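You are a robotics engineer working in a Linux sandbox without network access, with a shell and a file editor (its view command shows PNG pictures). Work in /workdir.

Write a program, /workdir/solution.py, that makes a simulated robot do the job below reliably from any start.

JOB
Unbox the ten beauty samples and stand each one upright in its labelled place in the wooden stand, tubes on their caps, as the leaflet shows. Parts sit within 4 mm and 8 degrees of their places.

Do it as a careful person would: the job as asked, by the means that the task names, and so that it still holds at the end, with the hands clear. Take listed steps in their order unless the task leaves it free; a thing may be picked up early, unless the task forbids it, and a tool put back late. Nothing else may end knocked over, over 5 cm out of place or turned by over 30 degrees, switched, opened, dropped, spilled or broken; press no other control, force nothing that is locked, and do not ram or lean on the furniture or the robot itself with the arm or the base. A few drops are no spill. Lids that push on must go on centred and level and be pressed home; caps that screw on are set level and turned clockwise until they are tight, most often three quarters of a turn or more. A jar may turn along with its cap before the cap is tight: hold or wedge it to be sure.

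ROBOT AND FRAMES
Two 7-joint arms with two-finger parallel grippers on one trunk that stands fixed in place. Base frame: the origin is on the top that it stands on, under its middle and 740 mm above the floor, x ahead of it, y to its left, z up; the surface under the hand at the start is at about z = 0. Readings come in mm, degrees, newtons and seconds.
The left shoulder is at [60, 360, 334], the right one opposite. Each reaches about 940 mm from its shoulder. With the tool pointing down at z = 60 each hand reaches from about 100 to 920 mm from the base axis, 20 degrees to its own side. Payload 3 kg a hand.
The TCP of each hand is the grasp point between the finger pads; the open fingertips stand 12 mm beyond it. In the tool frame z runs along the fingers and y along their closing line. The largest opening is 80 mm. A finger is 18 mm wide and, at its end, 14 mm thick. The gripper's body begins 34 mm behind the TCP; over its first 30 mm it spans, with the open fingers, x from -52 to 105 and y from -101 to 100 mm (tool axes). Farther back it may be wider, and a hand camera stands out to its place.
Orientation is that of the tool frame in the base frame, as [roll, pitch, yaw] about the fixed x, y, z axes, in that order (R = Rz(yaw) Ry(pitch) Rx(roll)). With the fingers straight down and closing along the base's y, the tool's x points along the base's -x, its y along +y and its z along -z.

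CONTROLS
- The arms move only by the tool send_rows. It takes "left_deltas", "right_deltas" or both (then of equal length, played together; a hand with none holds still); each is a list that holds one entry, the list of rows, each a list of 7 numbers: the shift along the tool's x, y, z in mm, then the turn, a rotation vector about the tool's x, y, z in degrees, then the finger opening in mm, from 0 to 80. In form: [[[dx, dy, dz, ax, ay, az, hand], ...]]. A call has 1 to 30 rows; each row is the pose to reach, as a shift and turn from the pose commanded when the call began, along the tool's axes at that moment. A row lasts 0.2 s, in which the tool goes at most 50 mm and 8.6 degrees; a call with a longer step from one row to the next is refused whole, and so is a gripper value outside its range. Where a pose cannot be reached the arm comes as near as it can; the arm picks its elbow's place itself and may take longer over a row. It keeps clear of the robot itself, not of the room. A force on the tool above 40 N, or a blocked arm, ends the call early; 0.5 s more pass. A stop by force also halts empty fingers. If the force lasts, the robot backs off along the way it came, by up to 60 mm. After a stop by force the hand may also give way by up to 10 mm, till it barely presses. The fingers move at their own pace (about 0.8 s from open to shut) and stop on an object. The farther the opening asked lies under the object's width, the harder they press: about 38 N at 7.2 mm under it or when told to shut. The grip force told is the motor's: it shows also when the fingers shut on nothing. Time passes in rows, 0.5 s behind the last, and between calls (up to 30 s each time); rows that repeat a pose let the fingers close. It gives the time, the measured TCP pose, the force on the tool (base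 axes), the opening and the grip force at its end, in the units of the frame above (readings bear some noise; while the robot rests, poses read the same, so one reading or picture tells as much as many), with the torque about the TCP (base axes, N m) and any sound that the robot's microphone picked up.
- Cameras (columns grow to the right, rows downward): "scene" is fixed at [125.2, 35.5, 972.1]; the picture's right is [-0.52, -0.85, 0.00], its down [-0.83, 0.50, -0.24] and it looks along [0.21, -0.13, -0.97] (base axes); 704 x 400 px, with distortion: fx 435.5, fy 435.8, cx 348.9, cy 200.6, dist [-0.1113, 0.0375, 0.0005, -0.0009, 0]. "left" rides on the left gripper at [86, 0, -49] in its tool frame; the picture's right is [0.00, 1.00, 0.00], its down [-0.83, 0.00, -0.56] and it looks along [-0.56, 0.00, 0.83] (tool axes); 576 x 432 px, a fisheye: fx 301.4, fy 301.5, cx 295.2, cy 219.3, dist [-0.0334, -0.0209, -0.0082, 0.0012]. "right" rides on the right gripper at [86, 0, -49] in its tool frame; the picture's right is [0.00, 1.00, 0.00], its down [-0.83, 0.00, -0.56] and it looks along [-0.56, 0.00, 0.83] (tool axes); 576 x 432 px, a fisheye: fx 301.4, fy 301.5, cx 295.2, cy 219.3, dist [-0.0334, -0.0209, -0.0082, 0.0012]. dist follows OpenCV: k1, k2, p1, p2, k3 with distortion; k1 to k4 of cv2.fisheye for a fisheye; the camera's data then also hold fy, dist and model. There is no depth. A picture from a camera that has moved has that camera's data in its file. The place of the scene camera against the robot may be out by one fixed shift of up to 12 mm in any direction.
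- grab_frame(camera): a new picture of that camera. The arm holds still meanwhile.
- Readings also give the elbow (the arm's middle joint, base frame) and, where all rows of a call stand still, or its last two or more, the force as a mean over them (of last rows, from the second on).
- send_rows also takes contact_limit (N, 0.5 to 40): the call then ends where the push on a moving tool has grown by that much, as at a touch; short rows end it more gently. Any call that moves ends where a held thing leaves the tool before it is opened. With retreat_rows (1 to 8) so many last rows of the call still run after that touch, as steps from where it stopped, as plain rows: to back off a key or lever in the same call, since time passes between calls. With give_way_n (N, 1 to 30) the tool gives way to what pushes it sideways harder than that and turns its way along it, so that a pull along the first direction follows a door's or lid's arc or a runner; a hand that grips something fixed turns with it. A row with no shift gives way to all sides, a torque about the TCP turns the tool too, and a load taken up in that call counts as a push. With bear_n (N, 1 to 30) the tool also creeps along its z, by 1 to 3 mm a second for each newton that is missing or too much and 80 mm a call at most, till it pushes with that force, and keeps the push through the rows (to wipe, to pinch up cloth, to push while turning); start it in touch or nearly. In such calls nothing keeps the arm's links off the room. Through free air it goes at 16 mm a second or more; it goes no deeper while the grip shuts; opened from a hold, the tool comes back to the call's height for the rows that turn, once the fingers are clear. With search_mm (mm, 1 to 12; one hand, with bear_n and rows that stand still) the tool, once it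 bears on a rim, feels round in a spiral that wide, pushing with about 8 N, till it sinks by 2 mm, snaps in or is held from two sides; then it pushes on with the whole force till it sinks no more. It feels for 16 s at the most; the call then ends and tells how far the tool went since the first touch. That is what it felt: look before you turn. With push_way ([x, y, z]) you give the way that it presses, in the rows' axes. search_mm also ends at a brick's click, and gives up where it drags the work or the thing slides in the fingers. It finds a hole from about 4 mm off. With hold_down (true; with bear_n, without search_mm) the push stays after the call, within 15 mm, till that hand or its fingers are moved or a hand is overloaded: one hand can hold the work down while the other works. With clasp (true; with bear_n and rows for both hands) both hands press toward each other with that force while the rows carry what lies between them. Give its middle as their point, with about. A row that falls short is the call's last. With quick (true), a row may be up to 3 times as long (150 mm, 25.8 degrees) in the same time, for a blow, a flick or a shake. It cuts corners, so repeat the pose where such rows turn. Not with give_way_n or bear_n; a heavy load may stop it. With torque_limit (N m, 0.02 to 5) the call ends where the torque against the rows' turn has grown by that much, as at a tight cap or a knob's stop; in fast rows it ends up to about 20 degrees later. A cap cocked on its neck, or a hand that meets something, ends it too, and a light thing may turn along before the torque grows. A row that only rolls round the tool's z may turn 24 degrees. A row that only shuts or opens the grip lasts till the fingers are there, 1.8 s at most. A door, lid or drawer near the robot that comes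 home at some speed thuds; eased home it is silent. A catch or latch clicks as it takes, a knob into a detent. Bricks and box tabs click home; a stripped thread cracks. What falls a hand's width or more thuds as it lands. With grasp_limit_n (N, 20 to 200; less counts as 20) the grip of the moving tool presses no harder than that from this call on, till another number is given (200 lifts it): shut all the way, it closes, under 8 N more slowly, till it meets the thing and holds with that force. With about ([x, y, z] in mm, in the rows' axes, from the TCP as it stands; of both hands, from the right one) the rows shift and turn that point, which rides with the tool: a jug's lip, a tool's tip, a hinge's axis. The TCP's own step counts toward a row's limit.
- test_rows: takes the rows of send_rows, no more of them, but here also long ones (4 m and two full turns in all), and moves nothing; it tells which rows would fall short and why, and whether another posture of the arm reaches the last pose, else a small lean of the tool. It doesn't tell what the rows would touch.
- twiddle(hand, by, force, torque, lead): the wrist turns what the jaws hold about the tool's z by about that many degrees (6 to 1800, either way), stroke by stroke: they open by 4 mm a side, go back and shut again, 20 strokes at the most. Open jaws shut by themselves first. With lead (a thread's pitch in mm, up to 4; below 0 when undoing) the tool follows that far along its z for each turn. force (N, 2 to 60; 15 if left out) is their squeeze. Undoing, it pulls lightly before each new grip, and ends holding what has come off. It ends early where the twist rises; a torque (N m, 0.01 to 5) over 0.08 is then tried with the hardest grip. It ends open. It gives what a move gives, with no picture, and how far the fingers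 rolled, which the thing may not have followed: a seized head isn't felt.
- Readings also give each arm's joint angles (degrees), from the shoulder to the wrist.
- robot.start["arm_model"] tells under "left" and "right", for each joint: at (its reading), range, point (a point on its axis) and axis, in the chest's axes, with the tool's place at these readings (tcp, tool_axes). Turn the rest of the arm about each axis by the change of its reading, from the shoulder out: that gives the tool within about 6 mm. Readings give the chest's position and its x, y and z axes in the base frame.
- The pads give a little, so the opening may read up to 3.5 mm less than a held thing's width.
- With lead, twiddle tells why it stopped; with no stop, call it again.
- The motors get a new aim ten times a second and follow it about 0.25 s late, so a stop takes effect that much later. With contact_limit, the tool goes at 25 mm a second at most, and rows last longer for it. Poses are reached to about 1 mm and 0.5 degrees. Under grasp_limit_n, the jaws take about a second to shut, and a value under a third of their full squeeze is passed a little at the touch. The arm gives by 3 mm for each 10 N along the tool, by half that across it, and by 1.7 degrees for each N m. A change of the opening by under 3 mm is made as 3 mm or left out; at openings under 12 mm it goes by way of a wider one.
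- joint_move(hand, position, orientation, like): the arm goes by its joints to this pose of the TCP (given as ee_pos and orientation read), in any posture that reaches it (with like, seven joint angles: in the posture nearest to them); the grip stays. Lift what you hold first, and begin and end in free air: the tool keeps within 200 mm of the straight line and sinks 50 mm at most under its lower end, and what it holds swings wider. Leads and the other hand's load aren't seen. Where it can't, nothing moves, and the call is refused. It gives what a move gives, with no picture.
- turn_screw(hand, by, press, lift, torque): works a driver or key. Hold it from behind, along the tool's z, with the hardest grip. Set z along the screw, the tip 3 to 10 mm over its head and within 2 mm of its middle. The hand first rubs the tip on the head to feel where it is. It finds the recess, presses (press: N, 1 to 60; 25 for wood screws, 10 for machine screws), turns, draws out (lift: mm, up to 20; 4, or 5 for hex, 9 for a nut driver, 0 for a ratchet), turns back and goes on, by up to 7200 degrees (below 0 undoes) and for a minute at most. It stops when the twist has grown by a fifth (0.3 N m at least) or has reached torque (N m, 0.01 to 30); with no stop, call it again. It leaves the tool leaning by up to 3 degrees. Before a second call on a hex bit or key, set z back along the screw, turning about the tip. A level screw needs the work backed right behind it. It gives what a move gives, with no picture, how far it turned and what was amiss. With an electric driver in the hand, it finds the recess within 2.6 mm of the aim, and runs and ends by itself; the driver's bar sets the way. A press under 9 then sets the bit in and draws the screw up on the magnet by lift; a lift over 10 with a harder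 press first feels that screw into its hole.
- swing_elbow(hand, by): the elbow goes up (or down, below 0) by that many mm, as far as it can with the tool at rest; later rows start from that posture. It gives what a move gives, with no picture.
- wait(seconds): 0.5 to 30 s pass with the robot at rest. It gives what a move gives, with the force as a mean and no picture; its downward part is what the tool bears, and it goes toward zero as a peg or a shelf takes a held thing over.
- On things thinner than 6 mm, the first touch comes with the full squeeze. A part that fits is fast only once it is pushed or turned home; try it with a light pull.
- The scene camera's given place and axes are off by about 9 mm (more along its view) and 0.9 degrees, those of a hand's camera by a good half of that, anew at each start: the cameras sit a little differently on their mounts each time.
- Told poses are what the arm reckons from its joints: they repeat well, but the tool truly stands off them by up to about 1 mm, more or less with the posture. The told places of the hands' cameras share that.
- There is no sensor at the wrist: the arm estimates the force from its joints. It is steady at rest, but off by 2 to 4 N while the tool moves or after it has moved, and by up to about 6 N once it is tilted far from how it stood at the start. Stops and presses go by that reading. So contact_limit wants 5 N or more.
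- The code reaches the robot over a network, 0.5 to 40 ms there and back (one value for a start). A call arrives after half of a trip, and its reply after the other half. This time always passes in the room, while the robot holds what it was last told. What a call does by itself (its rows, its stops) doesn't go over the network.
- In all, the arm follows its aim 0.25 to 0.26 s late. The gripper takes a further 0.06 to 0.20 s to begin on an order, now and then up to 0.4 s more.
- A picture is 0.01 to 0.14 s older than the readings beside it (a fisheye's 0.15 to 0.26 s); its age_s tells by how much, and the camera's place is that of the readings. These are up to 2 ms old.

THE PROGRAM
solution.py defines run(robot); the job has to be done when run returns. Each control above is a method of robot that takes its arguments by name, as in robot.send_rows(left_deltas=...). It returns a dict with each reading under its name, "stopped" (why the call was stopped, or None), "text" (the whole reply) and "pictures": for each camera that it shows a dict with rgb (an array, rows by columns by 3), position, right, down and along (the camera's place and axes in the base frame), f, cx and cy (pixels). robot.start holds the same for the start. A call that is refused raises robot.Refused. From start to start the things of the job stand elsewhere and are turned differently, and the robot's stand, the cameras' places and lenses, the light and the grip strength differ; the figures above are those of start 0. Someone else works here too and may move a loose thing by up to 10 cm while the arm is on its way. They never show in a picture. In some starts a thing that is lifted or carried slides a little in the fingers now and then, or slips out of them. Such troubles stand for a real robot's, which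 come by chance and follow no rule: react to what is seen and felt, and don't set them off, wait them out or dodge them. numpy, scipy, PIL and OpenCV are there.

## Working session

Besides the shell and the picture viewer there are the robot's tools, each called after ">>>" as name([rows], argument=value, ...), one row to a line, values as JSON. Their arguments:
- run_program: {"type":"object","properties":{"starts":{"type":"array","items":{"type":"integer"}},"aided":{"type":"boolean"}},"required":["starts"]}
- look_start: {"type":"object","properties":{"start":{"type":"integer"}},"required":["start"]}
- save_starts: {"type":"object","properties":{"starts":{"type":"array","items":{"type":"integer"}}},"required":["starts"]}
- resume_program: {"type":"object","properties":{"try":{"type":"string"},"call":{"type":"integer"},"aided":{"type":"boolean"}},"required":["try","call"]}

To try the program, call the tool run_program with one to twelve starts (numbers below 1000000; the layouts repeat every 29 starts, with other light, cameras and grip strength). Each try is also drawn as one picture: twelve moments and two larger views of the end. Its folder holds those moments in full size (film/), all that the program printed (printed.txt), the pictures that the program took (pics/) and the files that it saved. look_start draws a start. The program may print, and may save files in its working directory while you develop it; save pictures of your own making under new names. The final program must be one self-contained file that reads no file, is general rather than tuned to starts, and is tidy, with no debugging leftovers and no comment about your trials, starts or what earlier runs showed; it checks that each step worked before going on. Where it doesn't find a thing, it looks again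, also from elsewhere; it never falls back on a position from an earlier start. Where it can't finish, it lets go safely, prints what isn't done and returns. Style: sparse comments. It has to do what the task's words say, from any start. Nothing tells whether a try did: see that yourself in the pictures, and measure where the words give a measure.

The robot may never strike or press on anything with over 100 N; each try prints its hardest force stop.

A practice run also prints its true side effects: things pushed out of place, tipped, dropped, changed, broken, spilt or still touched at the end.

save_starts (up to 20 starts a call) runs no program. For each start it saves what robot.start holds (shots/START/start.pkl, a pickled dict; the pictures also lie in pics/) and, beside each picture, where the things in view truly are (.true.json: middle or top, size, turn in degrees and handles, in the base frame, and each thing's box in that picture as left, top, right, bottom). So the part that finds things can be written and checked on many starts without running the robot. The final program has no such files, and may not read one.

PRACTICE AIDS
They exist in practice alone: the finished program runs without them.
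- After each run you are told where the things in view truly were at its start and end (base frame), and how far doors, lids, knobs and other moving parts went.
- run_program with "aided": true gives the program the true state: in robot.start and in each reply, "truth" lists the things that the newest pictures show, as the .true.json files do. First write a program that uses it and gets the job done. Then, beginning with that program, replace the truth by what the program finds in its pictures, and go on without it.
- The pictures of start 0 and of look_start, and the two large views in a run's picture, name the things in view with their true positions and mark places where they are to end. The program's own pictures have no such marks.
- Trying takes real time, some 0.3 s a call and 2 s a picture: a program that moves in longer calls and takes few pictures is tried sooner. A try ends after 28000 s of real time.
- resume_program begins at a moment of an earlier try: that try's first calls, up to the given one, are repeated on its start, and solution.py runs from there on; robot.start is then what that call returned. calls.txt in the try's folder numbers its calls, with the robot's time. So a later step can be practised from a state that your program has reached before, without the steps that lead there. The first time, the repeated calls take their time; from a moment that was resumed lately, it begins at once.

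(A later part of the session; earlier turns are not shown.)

```bash
cd /workdir; cat src/g_watch.py
```

```text
# ---------------------------------------------------------------- finding and following the things

# How far a pose may be off: along x, y, z in mm, and round them in degrees.
SETTLED, SHIFTED, TUMBLED = (2, 2, 0.7, 1, 1, 2.5), (8, 8, 0.7, 1, 1, 12), (6, 6, 5, 8, 8, 12)
SEATED = (1.5, 1.5, 1, 2, 2, 4)
HOLDER_SETTLED, HOLDER_SOUGHT = (1.5, 1.5, 0.7, 0.1, 0.1, 0.4), (12, 12, 5, 0.5, 0.5, 4)
MOUNTED, HOLDER_FOUND = (4, 4, 6, 0.6, 0.6, 0.6), (5, 5, 0.7, 0.05, 0.05, 1)
HELD, OFFERED, SLID = (1.5, 0.5, 2.5, 1, 2, 1.5), (2, 1, 2, 1, 2.5, 1), (5, 0.7, 6, 1, 8, 1.5)
TOURS = [((380, -330), (380, 330), (380, -80), (380, 100)),
         ((260, -480), (260, 480), (230, -200), (230, 200), (430, -210), (430, 210))]
CELL = 5
TABLE = np.stack(np.meshgrid(np.arange(40.0, 700, CELL), np.arange(-750.0, 751, CELL), 0, indexing='ij'), -1)[:, :, 0]


def at_rest(sample, at, level):
    """The nearest pose in which the sample simply rests on a surface at that level."""
    ups = np.vstack([sample.twins(rest)[:, Z, :3] for rest in sample.rests]) @ at[:3, :3].T
    lean = np.cross(ups[ups[:, Z].argmax()], UP)
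    middle = pose(sample.middle(at))
    at = middle @ pose(turn=Rotation.from_rotvec(unit(lean) * np.arcsin(size(lean))).as_matrix()) @ inverse(middle) @ at
    return raised(at, level - carry(at, sample.corners)[:, Z].min())


def believed(match, edges=0.6):
    return match.seen >= 15 and match.edges > edges and match.colour > 0.14


def sure(sample, match, edges):
    return believed(match, edges + 0.3 * match.spill * (sample.colour != 'white'))


def belied(match):
    return match.seen >= 50 and match.edges < 0.5 and match.colour < 0.25


def merit(match):
    return (match.edges + 0.5 * match.colour * (1 - match.spill)) * match.seen / (match.seen + 10)


def edge_on(view, sample):
    """Whether a sachet shows too little of itself to be measured."""
    return sample.thin and abs(unit(sample.middle(sample.pose) - view.camera[:3, 3]) @ sample.pose[:3, X]) < 0.25


def apart(thing, first, second):
    return size(carry(first, thing.corners) - carry(second, thing.corners)).max(-1).min()


def distinct(thing, poses, count):
    found = []
    for at in poses:
        if len(found) < count and all(apart(thing, thing.twins(at), other) > thing.girth / 12 for other in found):
            found.append(at)
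    return found


def evidence(views, colour, points, blockers):
    """0 to 1: how well the pictures show that colour at the points."""
    total, count = 0, 0.5
    for view in views:
        pixels = view.project(carry(inverse(view.camera), points))
        seen = view.shows(pixels)
        seen[seen] = ~hidden(view.camera[:3, 3], points[seen], view.blockers + blockers)
        share = view.share(colour) * (1 - view.share('wood') * (colour != 'wood'))
        total, count = total + seen * share[view.index(pixels)], count + seen
    return np.float32(total / count)


def footprint(corners):
    """A filter for maps of the table that answers to a patch of this shape."""
    half = int(abs(corners[:, :2]).max() / CELL) + 4
    inner = np.zeros((2 * half + 1,) * 2, np.float32)
    cv2.fillConvexPoly(inner, cv2.convexHull(np.int32(corners[:, 1::-1] / CELL + half + 0.5)), 1)
    around = cv2.dilate(inner, np.ones((7, 7))) - inner
    return inner / inner.sum() - 0.8 * around / around.sum()


class Watcher(Mover):
    def __init__(self, robot):
        super().__init__(robot)
        self.surveys = 0
        self.surveyed = self.just_surveyed = False

    def snap(self, arm, opening=None):
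        arm.set_fingers(arm.asked if arm.held or opening is None else opening)
        self.check_grip(arm)
        picture = self.robot.grab_frame(camera=arm.name)['pictures'][arm.name]
        loads = solids_of(each.held for each in self.arms if each.held)
        body, *_, finger, other_finger = arm.solids()
        return View(arm, picture, [body, finger, other_finger] + self.other(arm).solids() + loads)

    def look(self, target, distance, bearing, dip=65, arms=None):
        bearings = [(abs(swerve) / 10, bearing + swerve) for swerve in range(-90, 91, 15)]
        for arm, *postures in self.lookouts(np.array([target], float), distance, bearings, dip, arms or self.arms):
            with suppress(Setback):
                self.arrange(arm, *postures)
                return self.snap(arm, 80)
        raise Setback('no place to look from')

    def side_views(self, holder):
        """The other hand's picture of the held sample, if it can take one, tied to this hand by way of the stand."""
        views, aside = [], self.other(holder).joints
        for arm, joints, _ in self.side_lookouts(holder):
            with suppress(Setback):
                self.travel(arm, joints)
                views.append(self.snap(arm, 80))
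                break
        self.travel(self.other(holder), aside)
        self.check_grip(holder)
        for view in views:
            match = self.fit(self.stand, [view], self.stand.pose, (2, 2, 2, 0.2, 0.2, 0.3))
            if match.seen > 150 and believed(match, 0.7):
                view.tool = self.stand.pose @ inverse(match.pose) @ view.tool
        return views

    def overview(self, tour):
        return [self.look((x, y, 0), 380, 0, 70, [self.arms[int(y > 0)]]) for x, y in tour]

    def around(self, place, distance):
        return [self.look(place, distance, bearing) for bearing in (35, -35)]

    def scenery(self, but):
        things = [self.stand, self.box] + self.samples
        return solids_of(thing for thing in things if thing is not but and not self.holding(thing))

    def read_print(self, sample, views):
        """Tells top from foot by the print where the shape does not; tells whether the pose had to be flipped."""
        if not sample.reversible:
            return False
        points, normal = sample.heading()
        for view, (index, flip) in itertools.product(views, enumerate(sample.flips)):
            frame = inverse(view.camera) @ sample.pose @ flip
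            sighting = Sighting(view, sample, lambda _: frame, self.scenery(sample))
            seen, toward = sighting.visible(points, None), inverse(frame)[:3, 3] - points.mean(0)
            if unit(toward) @ normal > 0.3 and size(toward) < 330 and seen.mean() > 0.6:
                detail = np.median(view.fine_detail[view.index(sighting.pixels(points[seen], None))])
                sample.ink[index] += np.clip((detail - 0.012) / 0.008, -1, 1)
        orders = np.arange(4)[:, None] ^ np.arange(4)
        best = np.argmax(sample.ink[orders] @ sample.printed - (0, 1, 1.1, 1.1))
        sample.pose, sample.ink = sample.pose @ sample.flips[best], sample.ink[orders[best]]
        if arm := self.holding(sample):
            arm.hold = inverse(sample.pose) @ arm.tool
        return best > 0

    def fit(self, thing, views, guess, spread, pivot=None, rounds=4):
        """Moves the guess along and round the pivot's axes till it matches the pictures."""
        pivot = pose(thing.middle(guess)) if pivot is None else pivot
        rest, scenery, squash = inverse(pivot) @ guess, self.scenery(thing), np.eye(4)
        if (arm := self.holding(thing)) and by_edges(thing, arm.hold):
            squash[Y, Y] = (arm.opening + PAD_GIVE) / np.ptp(thing.corners[:, Y])

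        def sighting(view):
            toward = inverse(view.camera) @ pivot
            return Sighting(view, thing, lambda steps: toward @ from_step(steps) @ rest @ squash, scenery)

        fit = Fit([sighting(view) for view in views], spread)
        match = fit.fine(fit.rough(np.zeros(6), rounds=rounds)[1] if rounds else np.zeros(6))
        return match._replace(pose=pivot @ from_step(match.steps) @ rest)

    def onto_top(self, points):
        """The points under these on the table, the foam or the stand."""
        points = points * (1, 1, 0)
        for frame, hull in self.stand.solids() + self.box.solids()[:1]:
            over = (abs(carry(inverse(frame), points) - hull.middle) < hull.half)[..., :2].all(-1)
            points[over, Z] = hull.corners[:, Z].max()
        return points

    def resting_poses(self, thing, views, count):
        """For each way to rest, the poses in which the pictures best show the thing's colour."""
        top, blockers = self.onto_top(TABLE), self.scenery(thing) + self.leaflet.solids() + self.room[1:]
        corners = np.vstack([hull.corners for hull in thing.coloured])
        found = []
        for rest in thing.rests:
            options, points = [], top + carry(rest, corners).mean(0) * UP
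            shown = evidence(views, thing.colour, points, blockers)
            if thing.colour == 'white':
                shown = np.where(top[..., Z] > 0, shown, evidence(views, 'bright', points, blockers))
            turn = thing.symmetry if tilt_of(rest) % 180 < 1 else 360
            for angle in np.arange(0, turn, 10) - turn // 20 * 10:
                turned = spun(Z, angle) @ pose(thing.middle(rest) * (-1, -1, 0)) @ rest
                score = cv2.filter2D(shown, -1, footprint(carry(turned, corners)))
                peaks = (score == cv2.dilate(score, np.ones((9, 9)))) & (score > max(0.4 * score.max(), 0.02))
                options += zip(score[peaks], pose(top[peaks]) @ turned)
            found += distinct(thing, [at for _, at in sorted(options, key=lambda option: -option[0])], count)
        return found

    def leaning_poses(self, sample, views, place):
        """Poses of any attitude near the place that match the sample's colour and creases, best first."""
        cells = place * (1, 1, 0) + grid(range(-100, 101, 5), range(-100, 101, 5), range(5, 110, 5))
        cells = cells[cells[:, Z] > self.onto_top(cells)[:, Z]]
        odds = np.float64(evidence(views, sample.colour, cells, self.scenery(sample))) ** 4 + 1e-9
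        inner = np.vstack([hull.skin(sample.girth / 25)[0] for hull in sample.coloured])
        centre = inner.mean(0)
        creases = np.vstack([hull.edges[hull.sharp] for hull in sample.hulls]) - centre
        points, index = spread_along(creases, size(creases[:, 1] - creases[:, 0]).sum() / 25.3)
        ahead, inner = points + unit(creases[index, 1] - creases[index, 0]), 0.85 * (inner - centre)

        def scores(poses, slack):
            total = 0
            for view in views:
                frames = inverse(view.camera) @ poses
                edge, along, inside = (view.project(carry(frames, each)) for each in (points, ahead, inner))
                colour = (view.share(sample.colour)[view.index(inside)] * view.shows(inside)).mean(-1, dtype=float)
                near = view.nearness(edge, (along - edge)[..., ::-1] * (1, -1), slack).mean(-1)
                total += np.sqrt(colour) * (0.2 + near)
            return total

        places = self.random.choice(cells, 20000, p=odds / odds.sum())
        poses = pose(places, Rotation.random(len(places), self.random).as_matrix())
        poses = poses[np.argsort(-scores(poses, 9))[:200]]
        for scatter in (9, 8, 7, 6, 5, 4, 3, 2):
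            steps = self.random.normal(0, scatter, (40, 6)) * self.random.uniform(size=(40, 1))
            trials = poses[:, None] @ from_step(steps)
            poses = trials[np.arange(len(poses)), scores(trials, scatter).argmax(1)]
        return poses[np.argsort(-scores(poses, 3))] @ pose(-centre)

    def search(self, thing, views, guesses, spread):
        return [self.fit(thing, views, guess, spread, rounds=5) for guess in guesses]

    def calibrate(self, arm, views):
        """Finds how the camera really sits on the hand, from pictures of the stand."""
        def sighting(view):
            return Sighting(view, self.stand, lambda steps: inverse(view.camera @ from_step(steps[..., :6]))
                            @ levelled(self.stand.pose) @ from_step(steps[..., 6:]), self.scenery(self.stand))

        fit = Fit([sighting(view) for view in views if view.arm is arm], MOUNTED + HOLDER_FOUND)
        match = fit.fine(fit.rough(np.zeros(12), rounds=6)[1], (5, 4, 3, 2.5, 2))
        if match.edges < 0.7:
            raise Setback(f'the pictures of the {arm.name} camera do not agree')
        arm.mount, arm.calibrated = arm.mount @ from_step(match.steps[:6]), True
        self.stand.pose = levelled(self.stand.pose) @ from_step(match.steps[6:])

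    def find_leaflet(self, views):
        """Its plane is the one on which the print of all pictures falls together."""
        columns = np.arange(-500, 501, 4)
        sheet = grid([0], columns, range(8, 130, 4))
        middle = (self.stand.pose[:3, 3] + self.box.pose[:3, 3]) / 2
        prints = [np.tanh(8 * (cv2.GaussianBlur(view.light, (0, 0), 1.5) - cv2.GaussianBlur(view.light, (0, 0), 5)))
                  for view in views]

        def plane(x, turn):
            return pose((x, middle[Y], 0), rot(Z, turn) @ rot(Y, LEAFLET_LEAN))

        def agreement(option):
            pixels = [view.project(carry(inverse(view.camera) @ plane(*option), sheet)) for view in views]
            shades = np.array([ink[view.index(at)] * view.shows(at) for ink, view, at in zip(prints, views, pixels)])
            by_column = (shades.sum(0) ** 2 - (shades ** 2).sum(0)).reshape(len(columns), -1).sum(1)
            sums = np.convolve(by_column, np.ones(LEAFLET_WIDTH // 4), 'same')
            return sums.max(), columns[sums.argmax()]

        best = max(grid(middle[X] + np.arange(120, 330, 4), range(-12, 13, 3)), key=agreement)
        best = max(best + grid(range(-3, 4), range(-2, 3)), key=agreement)
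        self.leaflet.pose = plane(*best) @ pose((0, agreement(best)[1], 0))
        self.wall.pose = pose((self.leaflet.pose[X, 3] + 200, 0, 0))

    def expect(self, samples):
        for sample in samples:
            sample.pose = self.stand.pose @ sample.seat if sample.done else self.box.pose @ sample.packed

    def survey(self):
        """Finds the stand, the box, the leaflet and the samples, and calibrates the cameras on the way."""
        resting = [sample for sample in self.samples if not self.holding(sample)]
        for thing in [self.stand, self.box] + resting:
            thing.forget()
        self.unexplored = UNEXPLORED + (FAR_SIDE if self.leaflet.pose is None else [])
        self.surveys += 1
        views = self.overview(TOURS[0] + TOURS[1] * (self.surveys > 1))
        for holder in (self.stand, self.box):
            guesses = self.resting_poses(holder, views, min(6 * self.surveys, 24))
            match = max(self.search(holder, views, guesses, HOLDER_SOUGHT), key=merit, default=None)
            if match is None or match.colour < 0.3 or match.edges < 0.38:
                raise Surprise(f'the {holder.name} is not in sight')
            holder.pose = levelled(match.pose)
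        self.expect(resting)
        for arm in self.arms[::-1]:
            if not arm.calibrated:
                views += [self.look(self.stand.middle(self.stand.pose), 250, -arm.side * bearing, arms=[arm])
                          for bearing in (0, 60, 30)]
                self.calibrate(arm, views)
        views += self.around(self.box.middle(self.box.pose), 290)
        for holder in (self.stand, self.box):
            match = self.fit(holder, views, levelled(holder.pose), (6, 6, 0.7, 0.1, 0.1, 1))
            if not believed(match, 0.5):
                raise Surprise(f'the pictures of the {holder.name} do not agree')
            holder.pose = match.pose
        if self.leaflet.pose is None:
            self.find_leaflet(views)
        self.unexplored = []
        self.expect(resting)
        for sample in resting:
            match = self.fit(sample, views, sample.pose, SETTLED)
            sample.pose = match.pose if believed(match, 0.65) else None
        for sample in resting:
            if sample.pose is None:
                sample.done = False
                sample.last_pose = self.identify(sample, views)[0].pose
        bare = cv2.erode(cv2.blur(evidence(views, 'white', TABLE, self.scenery(None)), (5, 5)), np.ones((15, 15)))
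        self.free_spots = TABLE[::8, ::8][(bare > 0.4)[::8, ::8] & (TABLE[::8, ::8, X] > 230)]
        self.surveyed = self.just_surveyed = True

    def plausible(self, sample, match):
        """Whether enough of it is seen, and none of it is sunk into anything but the pockets and the holes."""
        points = carry(match.pose, sample.skin[::3])
        hollows = [solid for each in self.samples for at in (self.box.pose @ each.packed, self.stand.pose @ each.seat)
                   for solid in placed(at, each.hulls)]
        sunk = distances(points, self.supports()) < -8
        sunk |= distances(points, solids_of([self.leaflet, self.wall])) < -25
        return match.seen > 120 and not (sunk & (distances(points, hollows) > 6)).any()

    def identify(self, sample, views, leaning_near=None):
        """Matches of a sample, best first: in its pocket, in its place, where it was or else anywhere in view."""
        matches = [self.fit(sample, views, self.box.pose @ sample.packed, SETTLED)]
        matches += [self.fit(sample, views, self.stand.pose @ sample.seat @ spun(Z, turn), (*SEATED[:5], 15))
                    for turn in range(0, sample.symmetry, 45)]
        askew = self.search(sample, views, [sample.last_pose] * (sample.last_pose is not None), TUMBLED)
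        if not any(sure(sample, match, 0.8) and match.seen > 120 for match in matches + askew):
            guesses = self.resting_poses(sample, views, 5)
            if leaning_near is not None:
                guesses += distinct(sample, self.leaning_poses(sample, views, leaning_near), 12)
            askew += self.search(sample, views, guesses, TUMBLED)
        if askew := [match for match in askew if self.plausible(sample, match)]:
            best = max(askew, key=merit).pose
            level = self.onto_top(sample.middle(best)[None])[0, Z]
            flat = self.fit(sample, views, at_rest(sample, best, level), SETTLED)
            matches += [flat] if self.plausible(sample, flat) else []
        ranked = [(merit(match) + 0.07, match) for match in matches] + [(merit(match), match) for match in askew]
        return [match for _, match in sorted(ranked, key=lambda pair: -pair[0])]

    def clues(self, sample, place):
        """Yields places at which to look closely for a sample: the given one, then any that wider looks suggest."""
        yield place
        for tour in TOURS:
            tried = []
            for match in self.identify(sample, self.reviewed(self.overview(tour))):
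                place = sample.middle(match.pose)
                if believed(match, 0.45) and len(tried) < 3 and all(size(place - other) > 40 for other in tried):
                    tried.append(place)
                    sample.last_pose = match.pose
                    yield place

    def examine(self, sample, place, leads=1):
        """The sample's pose from close pictures of the place or of a spot that they point to, or None."""
        views = self.reviewed(self.around(place, 250))
        match = self.identify(sample, views, place)[0]
        if size(sample.middle(match.pose) - place) > 50 and believed(match, 0.5) and leads:
            sample.last_pose = match.pose
            return self.examine(sample, sample.middle(match.pose), leads - 1)
        if not sure(sample, match, 0.78):
            views += [self.look(place, 250, bearing, 55) for bearing in (85, -85)]
            match = self.identify(sample, views, place)[0]
        found = size(sample.middle(match.pose) - place) < 70 and sure(sample, match, 0.64)
        return (match.pose if found else None), views

    def find(self, sample):
        before = self.box.pose @ sample.packed if sample.last_pose is None else sample.last_pose
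        for place in self.clues(sample, np.minimum(sample.middle(before), (np.inf, np.inf, 70))):
            with suppress(Setback):
                found, views = self.examine(sample, place)
                if found is not None:
                    sample.pose = max(sample.twins(found), key=lambda twin: np.sum(twin[:3, :3] * before[:3, :3]))
                    sample.ink *= apart(sample, sample.pose, before) < 15
                    self.read_print(sample, views)
                    sample.done = self.seated(sample, sample.pose)
                    return
        raise Setback(f'the {sample.name} is nowhere to be seen')

    def seated(self, sample, at):
        off = inverse(self.stand.pose @ sample.seat) @ at
        at_rim = carry(off, [HOLE_DEPTH * UP])[0] - HOLE_DEPTH * UP
        return size(at_rim[:2]) < 4 and abs(at_rim[Z]) < 4 and tilt_of(off) < 8

    def review(self, view):
        """Makes sure that nothing in the picture has been moved."""
        for holder in () if self.just_surveyed else (self.stand, self.box):
            matches = (self.fit(holder, [view], holder.pose, HOLDER_SETTLED, rounds=rounds) for rounds in (0, 4))
            if all(match.seen > 150 and match.edges < 0.56 for match in matches):
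                self.surveyed = False
                raise Surprise(f'the {holder.name} seems to have been moved')
        for sample in self.samples:
            if sample.pose is not None and not sample.done and not self.holding(sample):
                if belied(self.fit(sample, [view], sample.pose, SETTLED, rounds=0)):
                    sample.forget()
                    raise Surprise(f'the {sample.name} has been moved')

    def reviewed(self, views):
        for view in views:
            self.review(view)
        return views

    def sight(self, arm, sample):
        """Measures the sample just under the hand."""
        view, before = self.snap(arm), sample.pose
        self.review(view)
        if edge_on(view, sample):
            return
        match = self.fit(sample, [view], before, SETTLED)
        if not believed(match, 0.75):
            match = max(match, self.fit(sample, [view], before, SHIFTED, rounds=6), key=merit)
        sample.pose = match.pose
        if not believed(match) or apart(sample, match.pose, before) > 7:
            sample.forget()
            raise Surprise(f'the {sample.name} has been moved')
        if self.read_print(sample, [view]):
            raise Surprise(f'the {sample.name} lies the other way round')

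    def measure_hold(self, arm, view, closely=False):
        """Measures how the sample sits in the fingers, in doubt from two sides; tells how far it has slid."""
        sample, own = arm.held, view.arm is arm
        before, spread = sample.pose, HELD if own else OFFERED
        if edge_on(view, sample) and not closely:
            return 0
        match = self.fit(sample, [view], before, spread, arm.tool)
        doubt = closely or not believed(match, 0.75) or abs(match.steps / spread).max() > 2.5
        more = [] if not doubt else self.side_views(arm) if own else [self.snap(arm)]
        if more:
            guesses = [arm.tool @ pose(slide * UP, rot(Y, swing)) @ inverse(arm.hold)
                       for slide in (0, 10) for swing in (0, -15, 15, -30, 30, -50, 50, -75, 75)]
            guesses.append(before @ pose(2 * sample.coloured[0].middle, rot(X, 180)))
            matches = [self.fit(sample, [view] + more, guess, SLID, arm.tool) for guess in guesses]
            gripped = [each for each in matches if fits_fingers(sample, inverse(each.pose) @ arm.tool, arm.opening)]
            best = max(gripped or matches,
                       key=lambda each: merit(each) - min(apart(sample, each.pose, before) / 200, 0.05))
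            match = self.fit(sample, [view] + more * own, best.pose, spread, arm.tool)
        elif edge_on(view, sample):
            return 0
        if believed(match, 0.55):
            sample.pose, arm.hold = match.pose, inverse(match.pose) @ arm.tool
            if self.read_print(sample, [view] + more):
                raise Surprise(f'the {sample.name} is held the other way round')
        return apart(sample, sample.pose, before)

    def measure_stand(self, view):
        match = self.fit(self.stand, [view], levelled(self.stand.pose), HOLDER_SETTLED)
        if believed(match, 0.7):
            for sample in self.samples:
                if sample.done:
                    sample.pose = match.pose @ inverse(self.stand.pose) @ sample.pose
            self.stand.pose = match.pose

    def inspect(self, sample, views):
        """Checks that a sample stands in its place; if in doubt, it has to be looked for."""
        match = self.fit(sample, views, sample.pose, SEATED)
        shown = believed(match, 0.65) and not all(edge_on(view, sample) for view in views)
        sample.done = shown and self.seated(sample, match.pose) and not self.read_print(sample, views)
        if not sample.done:
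            sample.forget()
```

```bash
cd /workdir; cat src/h_job.py src/f_moves.py; cat dev/vz.py dev/spy.py
```

```text
# ---------------------------------------------------------------- the job

HOVER = 26
NUDGES = [(0, 0), (0, 0), (2, 0), (-2, 0), (0, 2), (0, -2)]


class Job(Watcher):
    @contextmanager
    def trying(self, sample, reach):
        """Brings the arms to a reach, and counts it against that reach if the work there fails."""
        try:
            self.arrange(reach.arm, reach.top, reach.other_posture)
            yield reach.arm
        except Setback:
            sample.failures[sector(reach.arm, reach.grasp)] += 1
            raise

    def close_on(self, arm, sample, grasp):
        """Slides the open fingers over the sample and grips it."""
        hold, opening = hold_of(grasp), arm.asked
        goal = sample.pose @ hold
        flat = sample.thin and abs(sample.pose[Z, X]) > 0.9 and not self.holding(sample)
        arm.glide(raised(arm.trimmed(goal), -3 * flat), pace=2 if flat else 5, contact_limit=6 if flat else 8)
        if size(arm.tool[:3, 3] - goal[:3, 3]) > 3 + flat:
            raise Setback(f'the fingers met something above the {sample.name}')
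        arm.grip(gently=sample.soft and opening > 25)
        if not fits_fingers(sample, hold, arm.opening):
            arm.set_fingers(opening)
            raise Setback(f'the fingers missed the {sample.name}')
        arm.held, arm.hold = sample, hold
        self.just_surveyed = False

    def drag(self, sample):
        sample.failures['stuck'] += 1
        try:
            drag = self.plan_drag(sample)
            with self.trying(sample, drag.reach) as arm:
                self.review(self.snap(arm, 0))
                self.go(arm, raised(drag.tool, 12), pace=8, contact_limit=8)
                arm.glide(raised(drag.tool, -5), pace=2, contact_limit=6)
                arm.rows(arm.line(arm.aim, pose(drag.shift) @ arm.aim, 3), bear_n=8, push_way=arm.downward(),
                         contact_limit=15)
                arm.aim, sample.pose = arm.tool, pose(0.7 * drag.shift) @ sample.pose
                self.rise(arm)
        finally:
            sample.forget()

    def take(self, sample, reach):
        hold, sample.failures['held'] = hold_of(reach.grasp), 0
        with self.trying(sample, reach) as arm:
            self.review(self.snap(arm, opening_for(sample, reach.grasp, TAKE_PLAY, round(sample.pose[Z, Z]))))
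            self.go(arm, raised(withdrawn(sample.pose @ hold, LEAD_IN), STANDOFF - LEAD_IN))
            self.sight(arm, sample)
            try:
                self.go(arm, withdrawn(sample.pose @ hold, LEAD_IN))
                self.close_on(arm, sample, reach.grasp)
            except Setback:
                sample.forget()
                raise
            self.rise(arm)
            self.measure_hold(arm, self.snap(arm))

    def hand_over(self, giver, meeting):
        sample, taker = giver.held, self.other(giver)
        self.arrange(taker, meeting.taker_posture, meeting.giver_posture)
        opening = opening_for(sample, meeting.grasp, meeting_play(sample, giver.hold))
        if self.measure_hold(giver, self.snap(taker, opening)) > 8:
            raise Surprise(f'the {sample.name} has slid in the fingers')
        start = taker.aim
        try:
            self.go(taker, backed(sample.pose @ hold_of(meeting.grasp), 45))
            self.close_on(taker, sample, meeting.grasp)
        except Setback:
            sample.failures[sector(taker, meeting.grasp)] += 1
            taker.glide(start, pace=15)
            self.check_grip(giver)
            raise
        giver.held = None
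        giver.set_fingers(opening_for(sample, grasp_of(giver.hold), TAKE_PLAY))
        giver.glide(backed(giver.aim, STANDOFF), pace=15)
        self.check_grip(taker)

    def lower(self, arm, goal):
        """Lowers the held sample slowly till it touches."""
        depth, goal = arm.tool[Z, 3] - goal[Z, 3], arm.trimmed(goal)
        steps = [*np.arange(1.5, min(depth, 10), 1.5), *np.arange(12, depth - 1, 3), depth, depth]
        arm.rows([raised(goal, depth - step) for step in steps], contact_limit=6)
        self.check_grip(arm)

    def insert(self, arm, goal, drop):
        """Tells whether the held sample went into its hole."""
        deep_enough = goal[Z, 3] + max(6.5, drop + 2)
        self.lower(arm, raised(goal, drop - 0.5))
        if arm.tool[Z, 3] > deep_enough and arm.held.tried and not arm.held.thin:
            arm.feel_for_hole()
            self.check_grip(arm)
        return arm.tool[Z, 3] <= deep_enough

    def release(self, arm, at, play):
        sample, arm.held = arm.held, None
        sample.pose = at
        arm.set_fingers(opening_for(sample, grasp_of(arm.hold), play, round(at[Z, Z])))
        self.rise(arm)

    def align(self, arm, closely=False):
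        view = self.snap(arm)
        self.review(view)
        self.measure_stand(view)
        if self.measure_hold(arm, view, closely) > 7:
            raise Surprise(f'the {arm.held.name} has slid in the fingers')

    def put(self, sample, put):
        seat = inverse(self.stand.pose) @ put.at
        with self.trying(sample, put.reach) as arm:
            self.align(arm)
            for nudge in NUDGES:
                self.go(arm, raised(self.stand.pose @ seat @ arm.hold, HOLE_DEPTH + HOVER))
                self.align(arm, sample.thin or sample.tried)
                goal = self.stand.pose @ seat @ arm.hold
                goal = pose(np.r_[nudge[0] * unit(goal[:2, X]) + nudge[1] * unit(goal[:2, Y]), 0]) @ goal
                self.go(arm, raised(goal, HOLE_DEPTH + 4), pace=5, contact_limit=8)
                if self.insert(arm, goal, put.drop):
                    break
                sample.tried = True
            else:
                sample.failures['held'] += 2
                raise Setback(f'the {sample.name} did not go in')
            self.release(arm, self.stand.pose @ seat, RELEASE_PLAY)
        view = self.snap(arm)
        self.measure_stand(view)
        self.inspect(sample, [view])

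    def set_down(self, arm):
        sample, put = arm.held, self.plan_rest(arm)
        sample.failures['rest'] += 1
        self.arrange(arm, put.reach.top, put.reach.other_posture)
        self.measure_hold(arm, self.snap(arm))
        goal = put.at @ arm.hold
        if arm.glide(raised(goal, HOVER), pace=8, contact_limit=8):
            self.lower(arm, raised(goal, -8))
        self.release(arm, put.at, TAKE_PLAY)
        sample.forget()

    def let_go(self, arm):
        """Where there is no way to a good place: lowers the load till something bears it."""
        sample = arm.held
        arm.glide(raised(arm.aim, -arm.aim[Z, 3]), pace=5, contact_limit=6)
        self.release(arm, arm.tool @ inverse(arm.hold), TAKE_PLAY)
        sample.forget()

    def advance(self, sample):
        """Takes the next step that the state of things calls for."""
        arm = self.holding(sample)
        missing = [each for each in self.samples if each.pose is None and each.failures['find'] < 2]
        if not self.surveyed:
            self.survey()
        elif missing:
            try:
                self.find(missing[0])
            except Setback:
                missing[0].failures['find'] += 1
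                raise
        elif sample.pose is None or sample.failures['stuck'] >= 4:
            return
        elif arm is None and (reach := self.plan_take(sample)):
            self.take(sample, reach)
        elif arm is None:
            self.drag(sample)
        elif sample.failures['held'] >= (12 if sample.thin else 3):
            self.set_down(arm)
        elif put := self.plan_put(sample, arm, grasp_of(arm.hold)):
            self.put(sample, put)
        elif meeting := self.plan_meeting(arm):
            self.hand_over(arm, meeting)
        else:
            sample.failures[sector(arm, grasp_of(arm.hold))] += 1
            self.set_down(arm)

    def attempt(self, step, *arguments):
        """A step that fails is reported and leaves the hands raised, ready for another."""
        try:
            step(*arguments)
        except Exception as trouble:
            print(trouble)
            for arm in self.arms:
                if arm.held:
                    arm.held.failures['held'] += 1
                with suppress(Surprise, self.robot.Refused):
                    self.rise(arm)

    def bring(self, sample):
        sample.failures['stuck'] = 0
        for _ in range(24):
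            if not sample.done:
                self.attempt(self.advance, sample)
        for step in [self.set_down] * 3 + [self.let_go]:
            if arm := self.holding(sample):
                self.attempt(step, arm)

    def check_all(self):
        views = [self.look(self.stand.middle(self.stand.pose), 280, bearing, 55) for bearing in (-40, 0, 40)]
        self.measure_stand(views[1])
        for sample in self.samples:
            if sample.done:
                self.inspect(sample, views)

    def run(self):
        for arm in self.arms:
            arm.glide(raised(arm.aim, max(0, 360 - arm.aim[Z, 3])))
        for _ in range(3):
            for sample in self.samples:
                self.bring(sample)
            if self.surveyed:
                self.attempt(self.check_all)
            if all(sample.done for sample in self.samples):
                break
        right, left = self.arms
        self.attempt(self.arrange, right, self.parked[right][0], self.parked[left][0])
        left_over = ', '.join(sample.name for sample in self.samples if not sample.done)
        print(f'Not in their places: {left_over}.' if left_over else 'All ten samples stand in their places.')


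def run(robot):
    Job(robot).run()


# ---------------------------------------------------------------- getting about

def hops(arm, start, goal):
    """Splits a line in joint space so that the tool keeps near a straight line in each piece."""
    places = np.array([arm.tool_at(joints)[:3, 3] for joints in np.linspace(start, goal, 9)])
    stray = size(places - np.linspace(places[0], places[-1], 9)).max()
    if stray < 120 and places[:, Z].min() > min(places[0, Z], places[-1, Z]) - 30:
        return [goal]
    return hops(arm, start, (start + goal) / 2) + hops(arm, (start + goal) / 2, goal)


class Mover(Planner):
    def check_grip(self, arm):
        if sample := arm.held:
            sample.pose = arm.tool @ inverse(arm.hold)
            if arm.opening < (1.6 if arm.gentle else 0.4):
                arm.held = None
                sample.forget()
                raise Surprise(f'the {sample.name} left the fingers')

    def travel(self, arm, goal):
        for attempt in range(4):
            if abs(arm.joints - goal).max() < 4 and size(arm.tool[:3, 3] - arm.tool_at(goal)[:3, 3]) < 4:
                return
            path = [arm.joints] + self.route(arm, goal, direct=attempt == 0)
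            arrived = all(arm.swing(joints) for pair in zip(path, path[1:]) for joints in hops(arm, *pair))
            self.check_grip(arm)
            if arrived:
                return
        raise Setback(f'the {arm.name} arm did not get there')

    def arrange(self, arm, goal, other_goal):
        """Brings the other arm to its posture and then this one, by way of parking where they cross."""
        other = self.other(arm)
        across = arm.side * arm.tool[Y, 3] < 0 and self.gap_between(other, other.joints, arm.joints, hands=False) < 40
        crossing = across or self.gap_between(other, other_goal, arm.joints, other.load()) < 40
        for parked_first in ([], [arm], [other, arm])[int(crossing):]:
            try:
                for each in parked_first:
                    self.travel(each, self.parked[each][0])
                self.travel(other, other_goal)
                return self.travel(arm, goal)
            except Setback as setback:
                failure = setback
        raise failure

    def go(self, arm, goal, **how):
        if any(sample.pose is None for sample in self.samples):
            how.setdefault('contact_limit', 10)
        reached = arm.glide(goal, **how)
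        self.check_grip(arm)
        if not reached:
            raise Setback(f'the {arm.name} hand stopped short')

    def rise(self, arm):
        """Lifts the hand and its load straight up, gently at first, as far toward a safe height as it goes."""
        lowest = arm.balls(arm.joints, arm.opening, arm.load())[0][:, Z].min()
        for rise in np.arange(SAFE_HEIGHT - lowest, 5, -20):
            goal = raised(arm.aim, rise)
            if len(arm.postures(goal)):
                clear = raised(arm.aim, min(rise, 25))
                arm.rows(arm.line(arm.aim, clear, 7) + arm.line(clear, goal, 30))
                break
        self.check_grip(arm)
import sys,pickle,time,copy; sys.path.insert(0,'/workdir/dev')
from mock import *
from sheet import sheet
np.set_printoptions(precision=2,suppress=True,linewidth=220)
import os
ns=load(*sorted(f[:-3] for f in os.listdir('/workdir/src') if f.endswith('.py') and f[0] in os.environ.get('PARTS','abcdefg'))); globals().update(ns)
class Run:
    def __init__(s,name,cal=True):
        s.name=name; s.L=pickle.load(open(f'/workdir/runs/{name}/log.pkl','rb')); s.start,s.calls=pickle.load(open(f'/workdir/runs/{name}/calls.pkl','rb'))
        s.J=Watcher(s); s.A={a.name:a for a in s.J.arms}
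        f=f'/workdir/v/mount_{name}.pkl'
        if cal and os.path.exists(f):
            for a,m in zip(s.J.arms,pickle.load(open(f,'rb'))): a.mount=m
        elif cal and 'mounts' in s.L[-1][2]['extra']:
            for a,m in zip(s.J.arms,s.L[-1][2]['extra']['mounts']): a.mount=m
        for a in s.J.arms: s.view([c for t,c,r in s.L].index(a.name))
    def view(s,i):
        t,c,r=s.L[i]
        for a in s.J.arms: a.read(r['state'])
        a=s.A[c]; v=View(a,r['pictures'][c],a.solids()[:1]+a.solids()[-2:]+s.J.other(a).solids()); v.tag=t; v.truth={x['name']:x for x in r.get('truth',[])}; v.extra=r['extra']; v.rgb=r['pictures'][c]['rgb']; v.i=i
        return v
    def true(s,views,x):
        k={'stand':'sample stand','box':'july','leaflet':'leaflet'}.get(x.name) or KEYS[s.J.samples.index(x)]
        for v in views:
            for n,t in v.truth.items():
                if k in n and ('leaflet' in n)==(k=='leaflet'): return t
    def restore(s,v):
        for x in s.J.samples: x.pose=v.extra['poses'][x.name]
        for k in('stand','box','leaflet','wall'):
            if k in v.extra: getattr(s.J,k).pose=v.extra[k]
    def world(s,v):
        s.restore(v)
        T={n:t for n,t in v.truth.items()}
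        for n,t in T.items():
            if n=='sample stand': s.J.stand.pose=tpose(ns,t)
            elif 'july' in n: s.J.box.pose=tpose(ns,t)
            for k,x in zip(KEYS,s.J.samples):
                if k in n and 'leaflet' not in n and (x.pose is None or t['tilt']<3): x.pose=tpose(ns,t)
        if v.extra['held']:
            x=[x for x in s.J.samples if x.name==v.extra['held']][0]; x.pose=v.tool@inverse(v.extra['hold'])
    def blockers(s,v,thing):
        return v.blockers+[q for x in s.J.samples+[s.J.stand,s.J.box] if x is not thing for q in x.solids()]
def draw(im,sg,steps,sc,col=(0,0,255),count=400):
    o,_=sg.outline(steps,count)
    for p,c in zip(sg.pixels(o.points,steps),o.contour): cv2.circle(im,tuple(((p+.5)*sc*8-4).astype(int)),8 if sc>1.5 else 4,col if c else (255,255,0),-1,cv2.LINE_AA,3)
def big(v,sc,gain=1): return cv2.convertScaleAbs(cv2.resize(v.rgb[:,:,::-1],None,fx=sc,fy=sc,interpolation=cv2.INTER_CUBIC),alpha=gain)
RUNS=['012_start28','012_start15','012_start27','012_start20','011_start15','011_start28','010_start2']
def crop(v,sg,steps,H=420,W=300,gain=1.3,over=True):
    uv=sg.pixels(sg.thing.corners,steps); c=(uv.min(0)+uv.max(0))/2; sc=min(W/(np.ptp(uv[:,0])+24),H/(np.ptp(uv[:,1])+24),6)
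    M=np.array([[-sc,0,W/2+sc*c[0]],[0,-sc,H/2+sc*c[1]]]); im=cv2.warpAffine(v.rgb[:,:,::-1],M,(W,H),flags=cv2.INTER_CUBIC)
    im=(255*(im/255.*gain).clip(0,1)**.8).astype(np.uint8)
    if over:
        o,_=sg.outline(steps,160)
        for p,k in zip(sg.pixels(o.points,steps),o.contour): cv2.circle(im,tuple(((M[:,:2]@p+M[:,2])*8).astype(int)),7,(0,255,0) if k else (255,255,0),-1,cv2.LINE_AA,3)
    return im
def label(im,s):
    for i,t in enumerate(s.split('\n')): cv2.putText(im,t,(3,14+15*i),0,.45,(0,0,255),1,cv2.LINE_AA)
    return im
def at(R,v,x,P): return Sighting(v,x,lambda p:inverse(v.camera)@P,R.blockers(v,x))
def show(R,v,x,P,text='',**k): return label(crop(v,at(R,v,x,P),np.zeros(6),**k),f'{v.i} {v.tag}\n{text}')
def yaw(P): return np.degrees(np.arctan2(-P[0,1],P[1,1]))
def fm(m): return f'e{m.edges:.2f} c{m.colour:.2f} s{m.spill:.2f} n{m.seen}'


import pickle as _pk, traceback as _tb, time as _tm, sys as _sys
_KEYS=dict(zip([s.name for s in make_samples()],['large','small','shampoo','mask','hand cream','polish','vial','lipstick','balm','serum']),stand='sample stand',box='july')
def _who(k=2,n=9):
    f=_sys._getframe(k); out=[]
    while f and len(out)<n:
        if f.f_code.co_name not in('<genexpr>','<listcomp>','run','call','<module>','__enter__','attempt','advance','bring','rows','glide','_fit','_run'): out.append(f.f_code.co_name)
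        if f.f_code.co_name=='run': break
        f=f.f_back
    return '<'.join(out)
class _Spy:
    def __init__(s,r):
        s.r=r; s.start=r.start; s.Refused=r.Refused; s.log=[]; s.calls=[]; s.last=r.start; s.txt=open('trace.txt','w'); s.n=0; s.job=None; s.truth={}; s.refused=0; s.forces=0
    def note(s,t): s.txt.write(t+'\n'); s.txt.flush()
    def __getattr__(s,name):
        def call(**kw):
            s.n+=1; who=_who(1)
            try: r=getattr(s.r,name)(**kw)
            except s.Refused as e:
                s.n-=1; s.refused+=1; s.note(f"  REFUSED {who} {kw.get('hand')} {np.round(kw.get('like',0))} {str(e)[:150]}"); raise
            st={k:v for k,v in r.items() if k not in('pictures','truth','text')}
            if name=='grab_frame':
                J=s.job; a=[a for a in J.arms if a.name==kw['camera']][0]
                r2={k:v for k,v in r.items() if k!='text'}; r2['state']={k:v for k,v in s.last.items() if k not in('pictures','truth','text')}; r2['call']=s.n
                r2['extra']=dict(hold=a.hold,held=a.held and a.held.name,holds={b.name:(b.held and b.held.name,b.hold) for b in J.arms},stand=J.stand.pose,box=J.box.pose,leaflet=J.leaflet.pose,wall=J.wall.pose,poses={x.name:x.pose for x in J.samples},last={x.name:x.last_pose for x in J.samples},done={x.name:x.done for x in J.samples},mounts=[b.mount for b in J.arms])
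                s.truth={t['name']:t for t in r.get('truth',[])}
                s.log.append((who.replace('snap<',''),kw['camera'],r2)); s.note(f'{s.n} PIC {len(s.log)-1} {kw["camera"][0]} {who}')
            elif name!='test_rows':
                s.last=r; h=kw.get('hand') or ('left' if 'left_deltas' in kw else 'right')
                odd={k:v for k,v in st.items() if k not in s.start and 'mean' not in k and 'allow' not in k and 'stopped' not in k and 'so far' not in k}
                stop=str(r['stopped'] or '').replace('the force on the tool changed by as much as was asked','CONTACT')
                line=f"{s.n} t{r['t']} {name[:4]} {h[0]} {who} p{np.round(r[h+'_ee_pos'],1)} q{np.round(r[h+'_joint angles']).astype(int)} F{r[h+'_force']} op{r[h+'_opening']} {stop} {odd or ''}"
                s.note(line); ('search_mm' in kw) and s.note('    TEXT '+r['text'].replace('\n',' | ')[:420]); s.calls.append((s.n,name,kw,st))
                if (r['stopped'] or odd) and not ('lower' in who and 'CONTACT' in stop and 'heard' not in odd): print(s.n,who,stop[:70].replace('stopped in ',''),str(odd or '')[:70])
            return r
        return call
_S=None
_fit0=Watcher.fit
def _fit(self,thing,views,guess,spread,pivot=None,rounds=4):
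    m=_fit0(self,thing,views,guess,spread,pivot,rounds); who=_who(2,3)
    if 'review' in who and (m.seen<50 or m.edges>0.68): return m
    t=[t for n,t in _S.truth.items() if _KEYS[thing.name] in n and 'leaflet' not in n]
    e=f" err{thing.middle(m.pose)-t[0]['centre']} tilt{tilt_of(m.pose):.0f}/{t[0]['tilt']}" if t else ''
    _S.note(f"    fit {who} {thing.name} v{len(views)} e{m.edges:.2f} c{m.colour:.2f} s{m.spill:.2f} n{m.seen} {m.steps} at{thing.middle(m.pose)}{e}")
    return m
Watcher.fit=_fit
def _wrap(name):
    f=getattr(Job,name)
    def call(self,*a):
        t=_tm.time(); r=f(self,*a)
        if name=='plan_put' and 'plan_take' in _who(1): return r
        def d(x):
            if isinstance(x,Reach): return f"{x.arm.name[0]}{np.array(x.grasp)}"
            if isinstance(x,Put): return f"{d(x.reach)} drop {x.drop}"
            if isinstance(x,Drag): return f'{x.reach.arm.name} {x.tool[:3,3]} {x.shift}'
            if isinstance(x,Meeting): return str(np.array(x.grasp))
            return str(getattr(x,'name',x if x is None or isinstance(x,(float,bool,np.bool_)) else ''))[:14]
        _S.note(f"  == {name} {d(a[0])} -> {d(r)} {_tm.time()-t:.1f}s"); return r
    setattr(Job,name,call)
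for _n in ('plan_drag','plan_take','plan_put','plan_meeting','plan_rest','insert'): _wrap(_n)
_print=print
def print(*a):
    if isinstance(a[0],Exception) and not isinstance(a[0],(Setback,Surprise)): _print('UNEXPECTED'); _tb.print_exc(limit=-4)
    _print(f'[{_S.n}]',*a); _S.note('!!! '+' '.join(map(str,a)))
INJECT={}
_rng=np.random.default_rng(1); _did=set()
_ins=Job.insert
def _insert(self,arm,goal,drop):
    if INJECT.get('offset') and not arm.held.thin and ('o',arm.held.name) not in _did:
        _did.add(('o',arm.held.name)); a=_rng.uniform(0,6.28); d=INJECT['offset']*np.array([np.cos(a),np.sin(a),0]); _S.note(f'INJ offset {d}'); goal=pose(d)@goal; arm.glide(raised(goal,HOLE_DEPTH+4),pace=5)
    return _ins(self,arm,goal,drop)
Job.insert=_insert
_trav=Job.travel
def _travel(self,arm,goal):
    s=arm.held
    if s and self.samples.index(s) in INJECT.get('drop',()) and ('d',s.name) not in _did and size(arm.tool[:3,3]-arm.tool_at(goal)[:3,3])>60:
        _did.add(('d',s.name)); q=self.route(arm,goal)[0]; arm.swing(arm.joints+_rng.uniform(.15,1)*(q-arm.joints)); print('INJ drop',s.name,arm.tool[:3,3])
        arm.set_fingers(min(80,arm.opening+12)); arm.set_fingers(0); self.check_grip(arm)
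    return _trav(self,arm,goal)
Job.travel=_travel
_rise=Job.rise
def _rise2(self,arm):
    s=arm.held
    if s and self.samples.index(s) in INJECT.get('drop',()) and ('d',s.name) not in _did and _rng.uniform()<INJECT.get('lift',0.7):
        _did.add(('d',s.name)); h=_rng.uniform(*INJECT.get('h',(40,140))); g=raised(arm.aim,h); arm.rows(arm.line(arm.aim,raised(arm.aim,25),7)+arm.line(raised(arm.aim,25),g,30)); print('INJ drop at lift',s.name,round(h))
        arm.rows([pose(_rng.normal(0,INJECT.get('kick',12),3)*(1,1,0)+20*UP)@arm.aim@from_step(np.r_[0,0,0,_rng.normal(0,3,3).clip(-4,4)])]*2,[min(80,arm.opening+8)]*2); arm.set_fingers(min(80,arm.opening+12)); arm.set_fingers(0); self.check_grip(arm)
    return _rise(self,arm)
Job.rise=_rise2
class _Enough(BaseException): pass
_bring=Job.bring
def _bring2(self,sample):
    if self.samples.index(sample) in INJECT.get('skip',()): return
    _bring(self,sample)
    if self.samples.index(sample)==INJECT.get('upto'): print('UPTO',[x.done for x in self.samples]); raise _Enough
Job.bring=_bring2
def run(robot):
    global _rng,_S
    _rng=np.random.default_rng(int(abs(robot.start['pictures']['scene']['position'][0])*100))
    if 'pick' in INJECT: INJECT['drop']=set(_rng.choice(INJECT['from'],INJECT['pick'],replace=False))
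    np.set_printoptions(precision=1,suppress=True,linewidth=200)
    _S=s=_Spy(robot); t0=_tm.time()
    try: s.job=Job(s); s.job.run()
    except _Enough: pass
    except Exception: _tb.print_exc(limit=-5)
    finally:
        _pk.dump(s.log,open('log.pkl','wb')); _pk.dump((robot.start,s.calls),open('calls.pkl','wb')); print('real',round(_tm.time()-t0),'cpu',round(_tm.process_time()),'pics',len(s.log),'t',s.last['t'],'refused',s.refused,'MB',__import__('resource').getrusage(0).ru_maxrss//1000)
```

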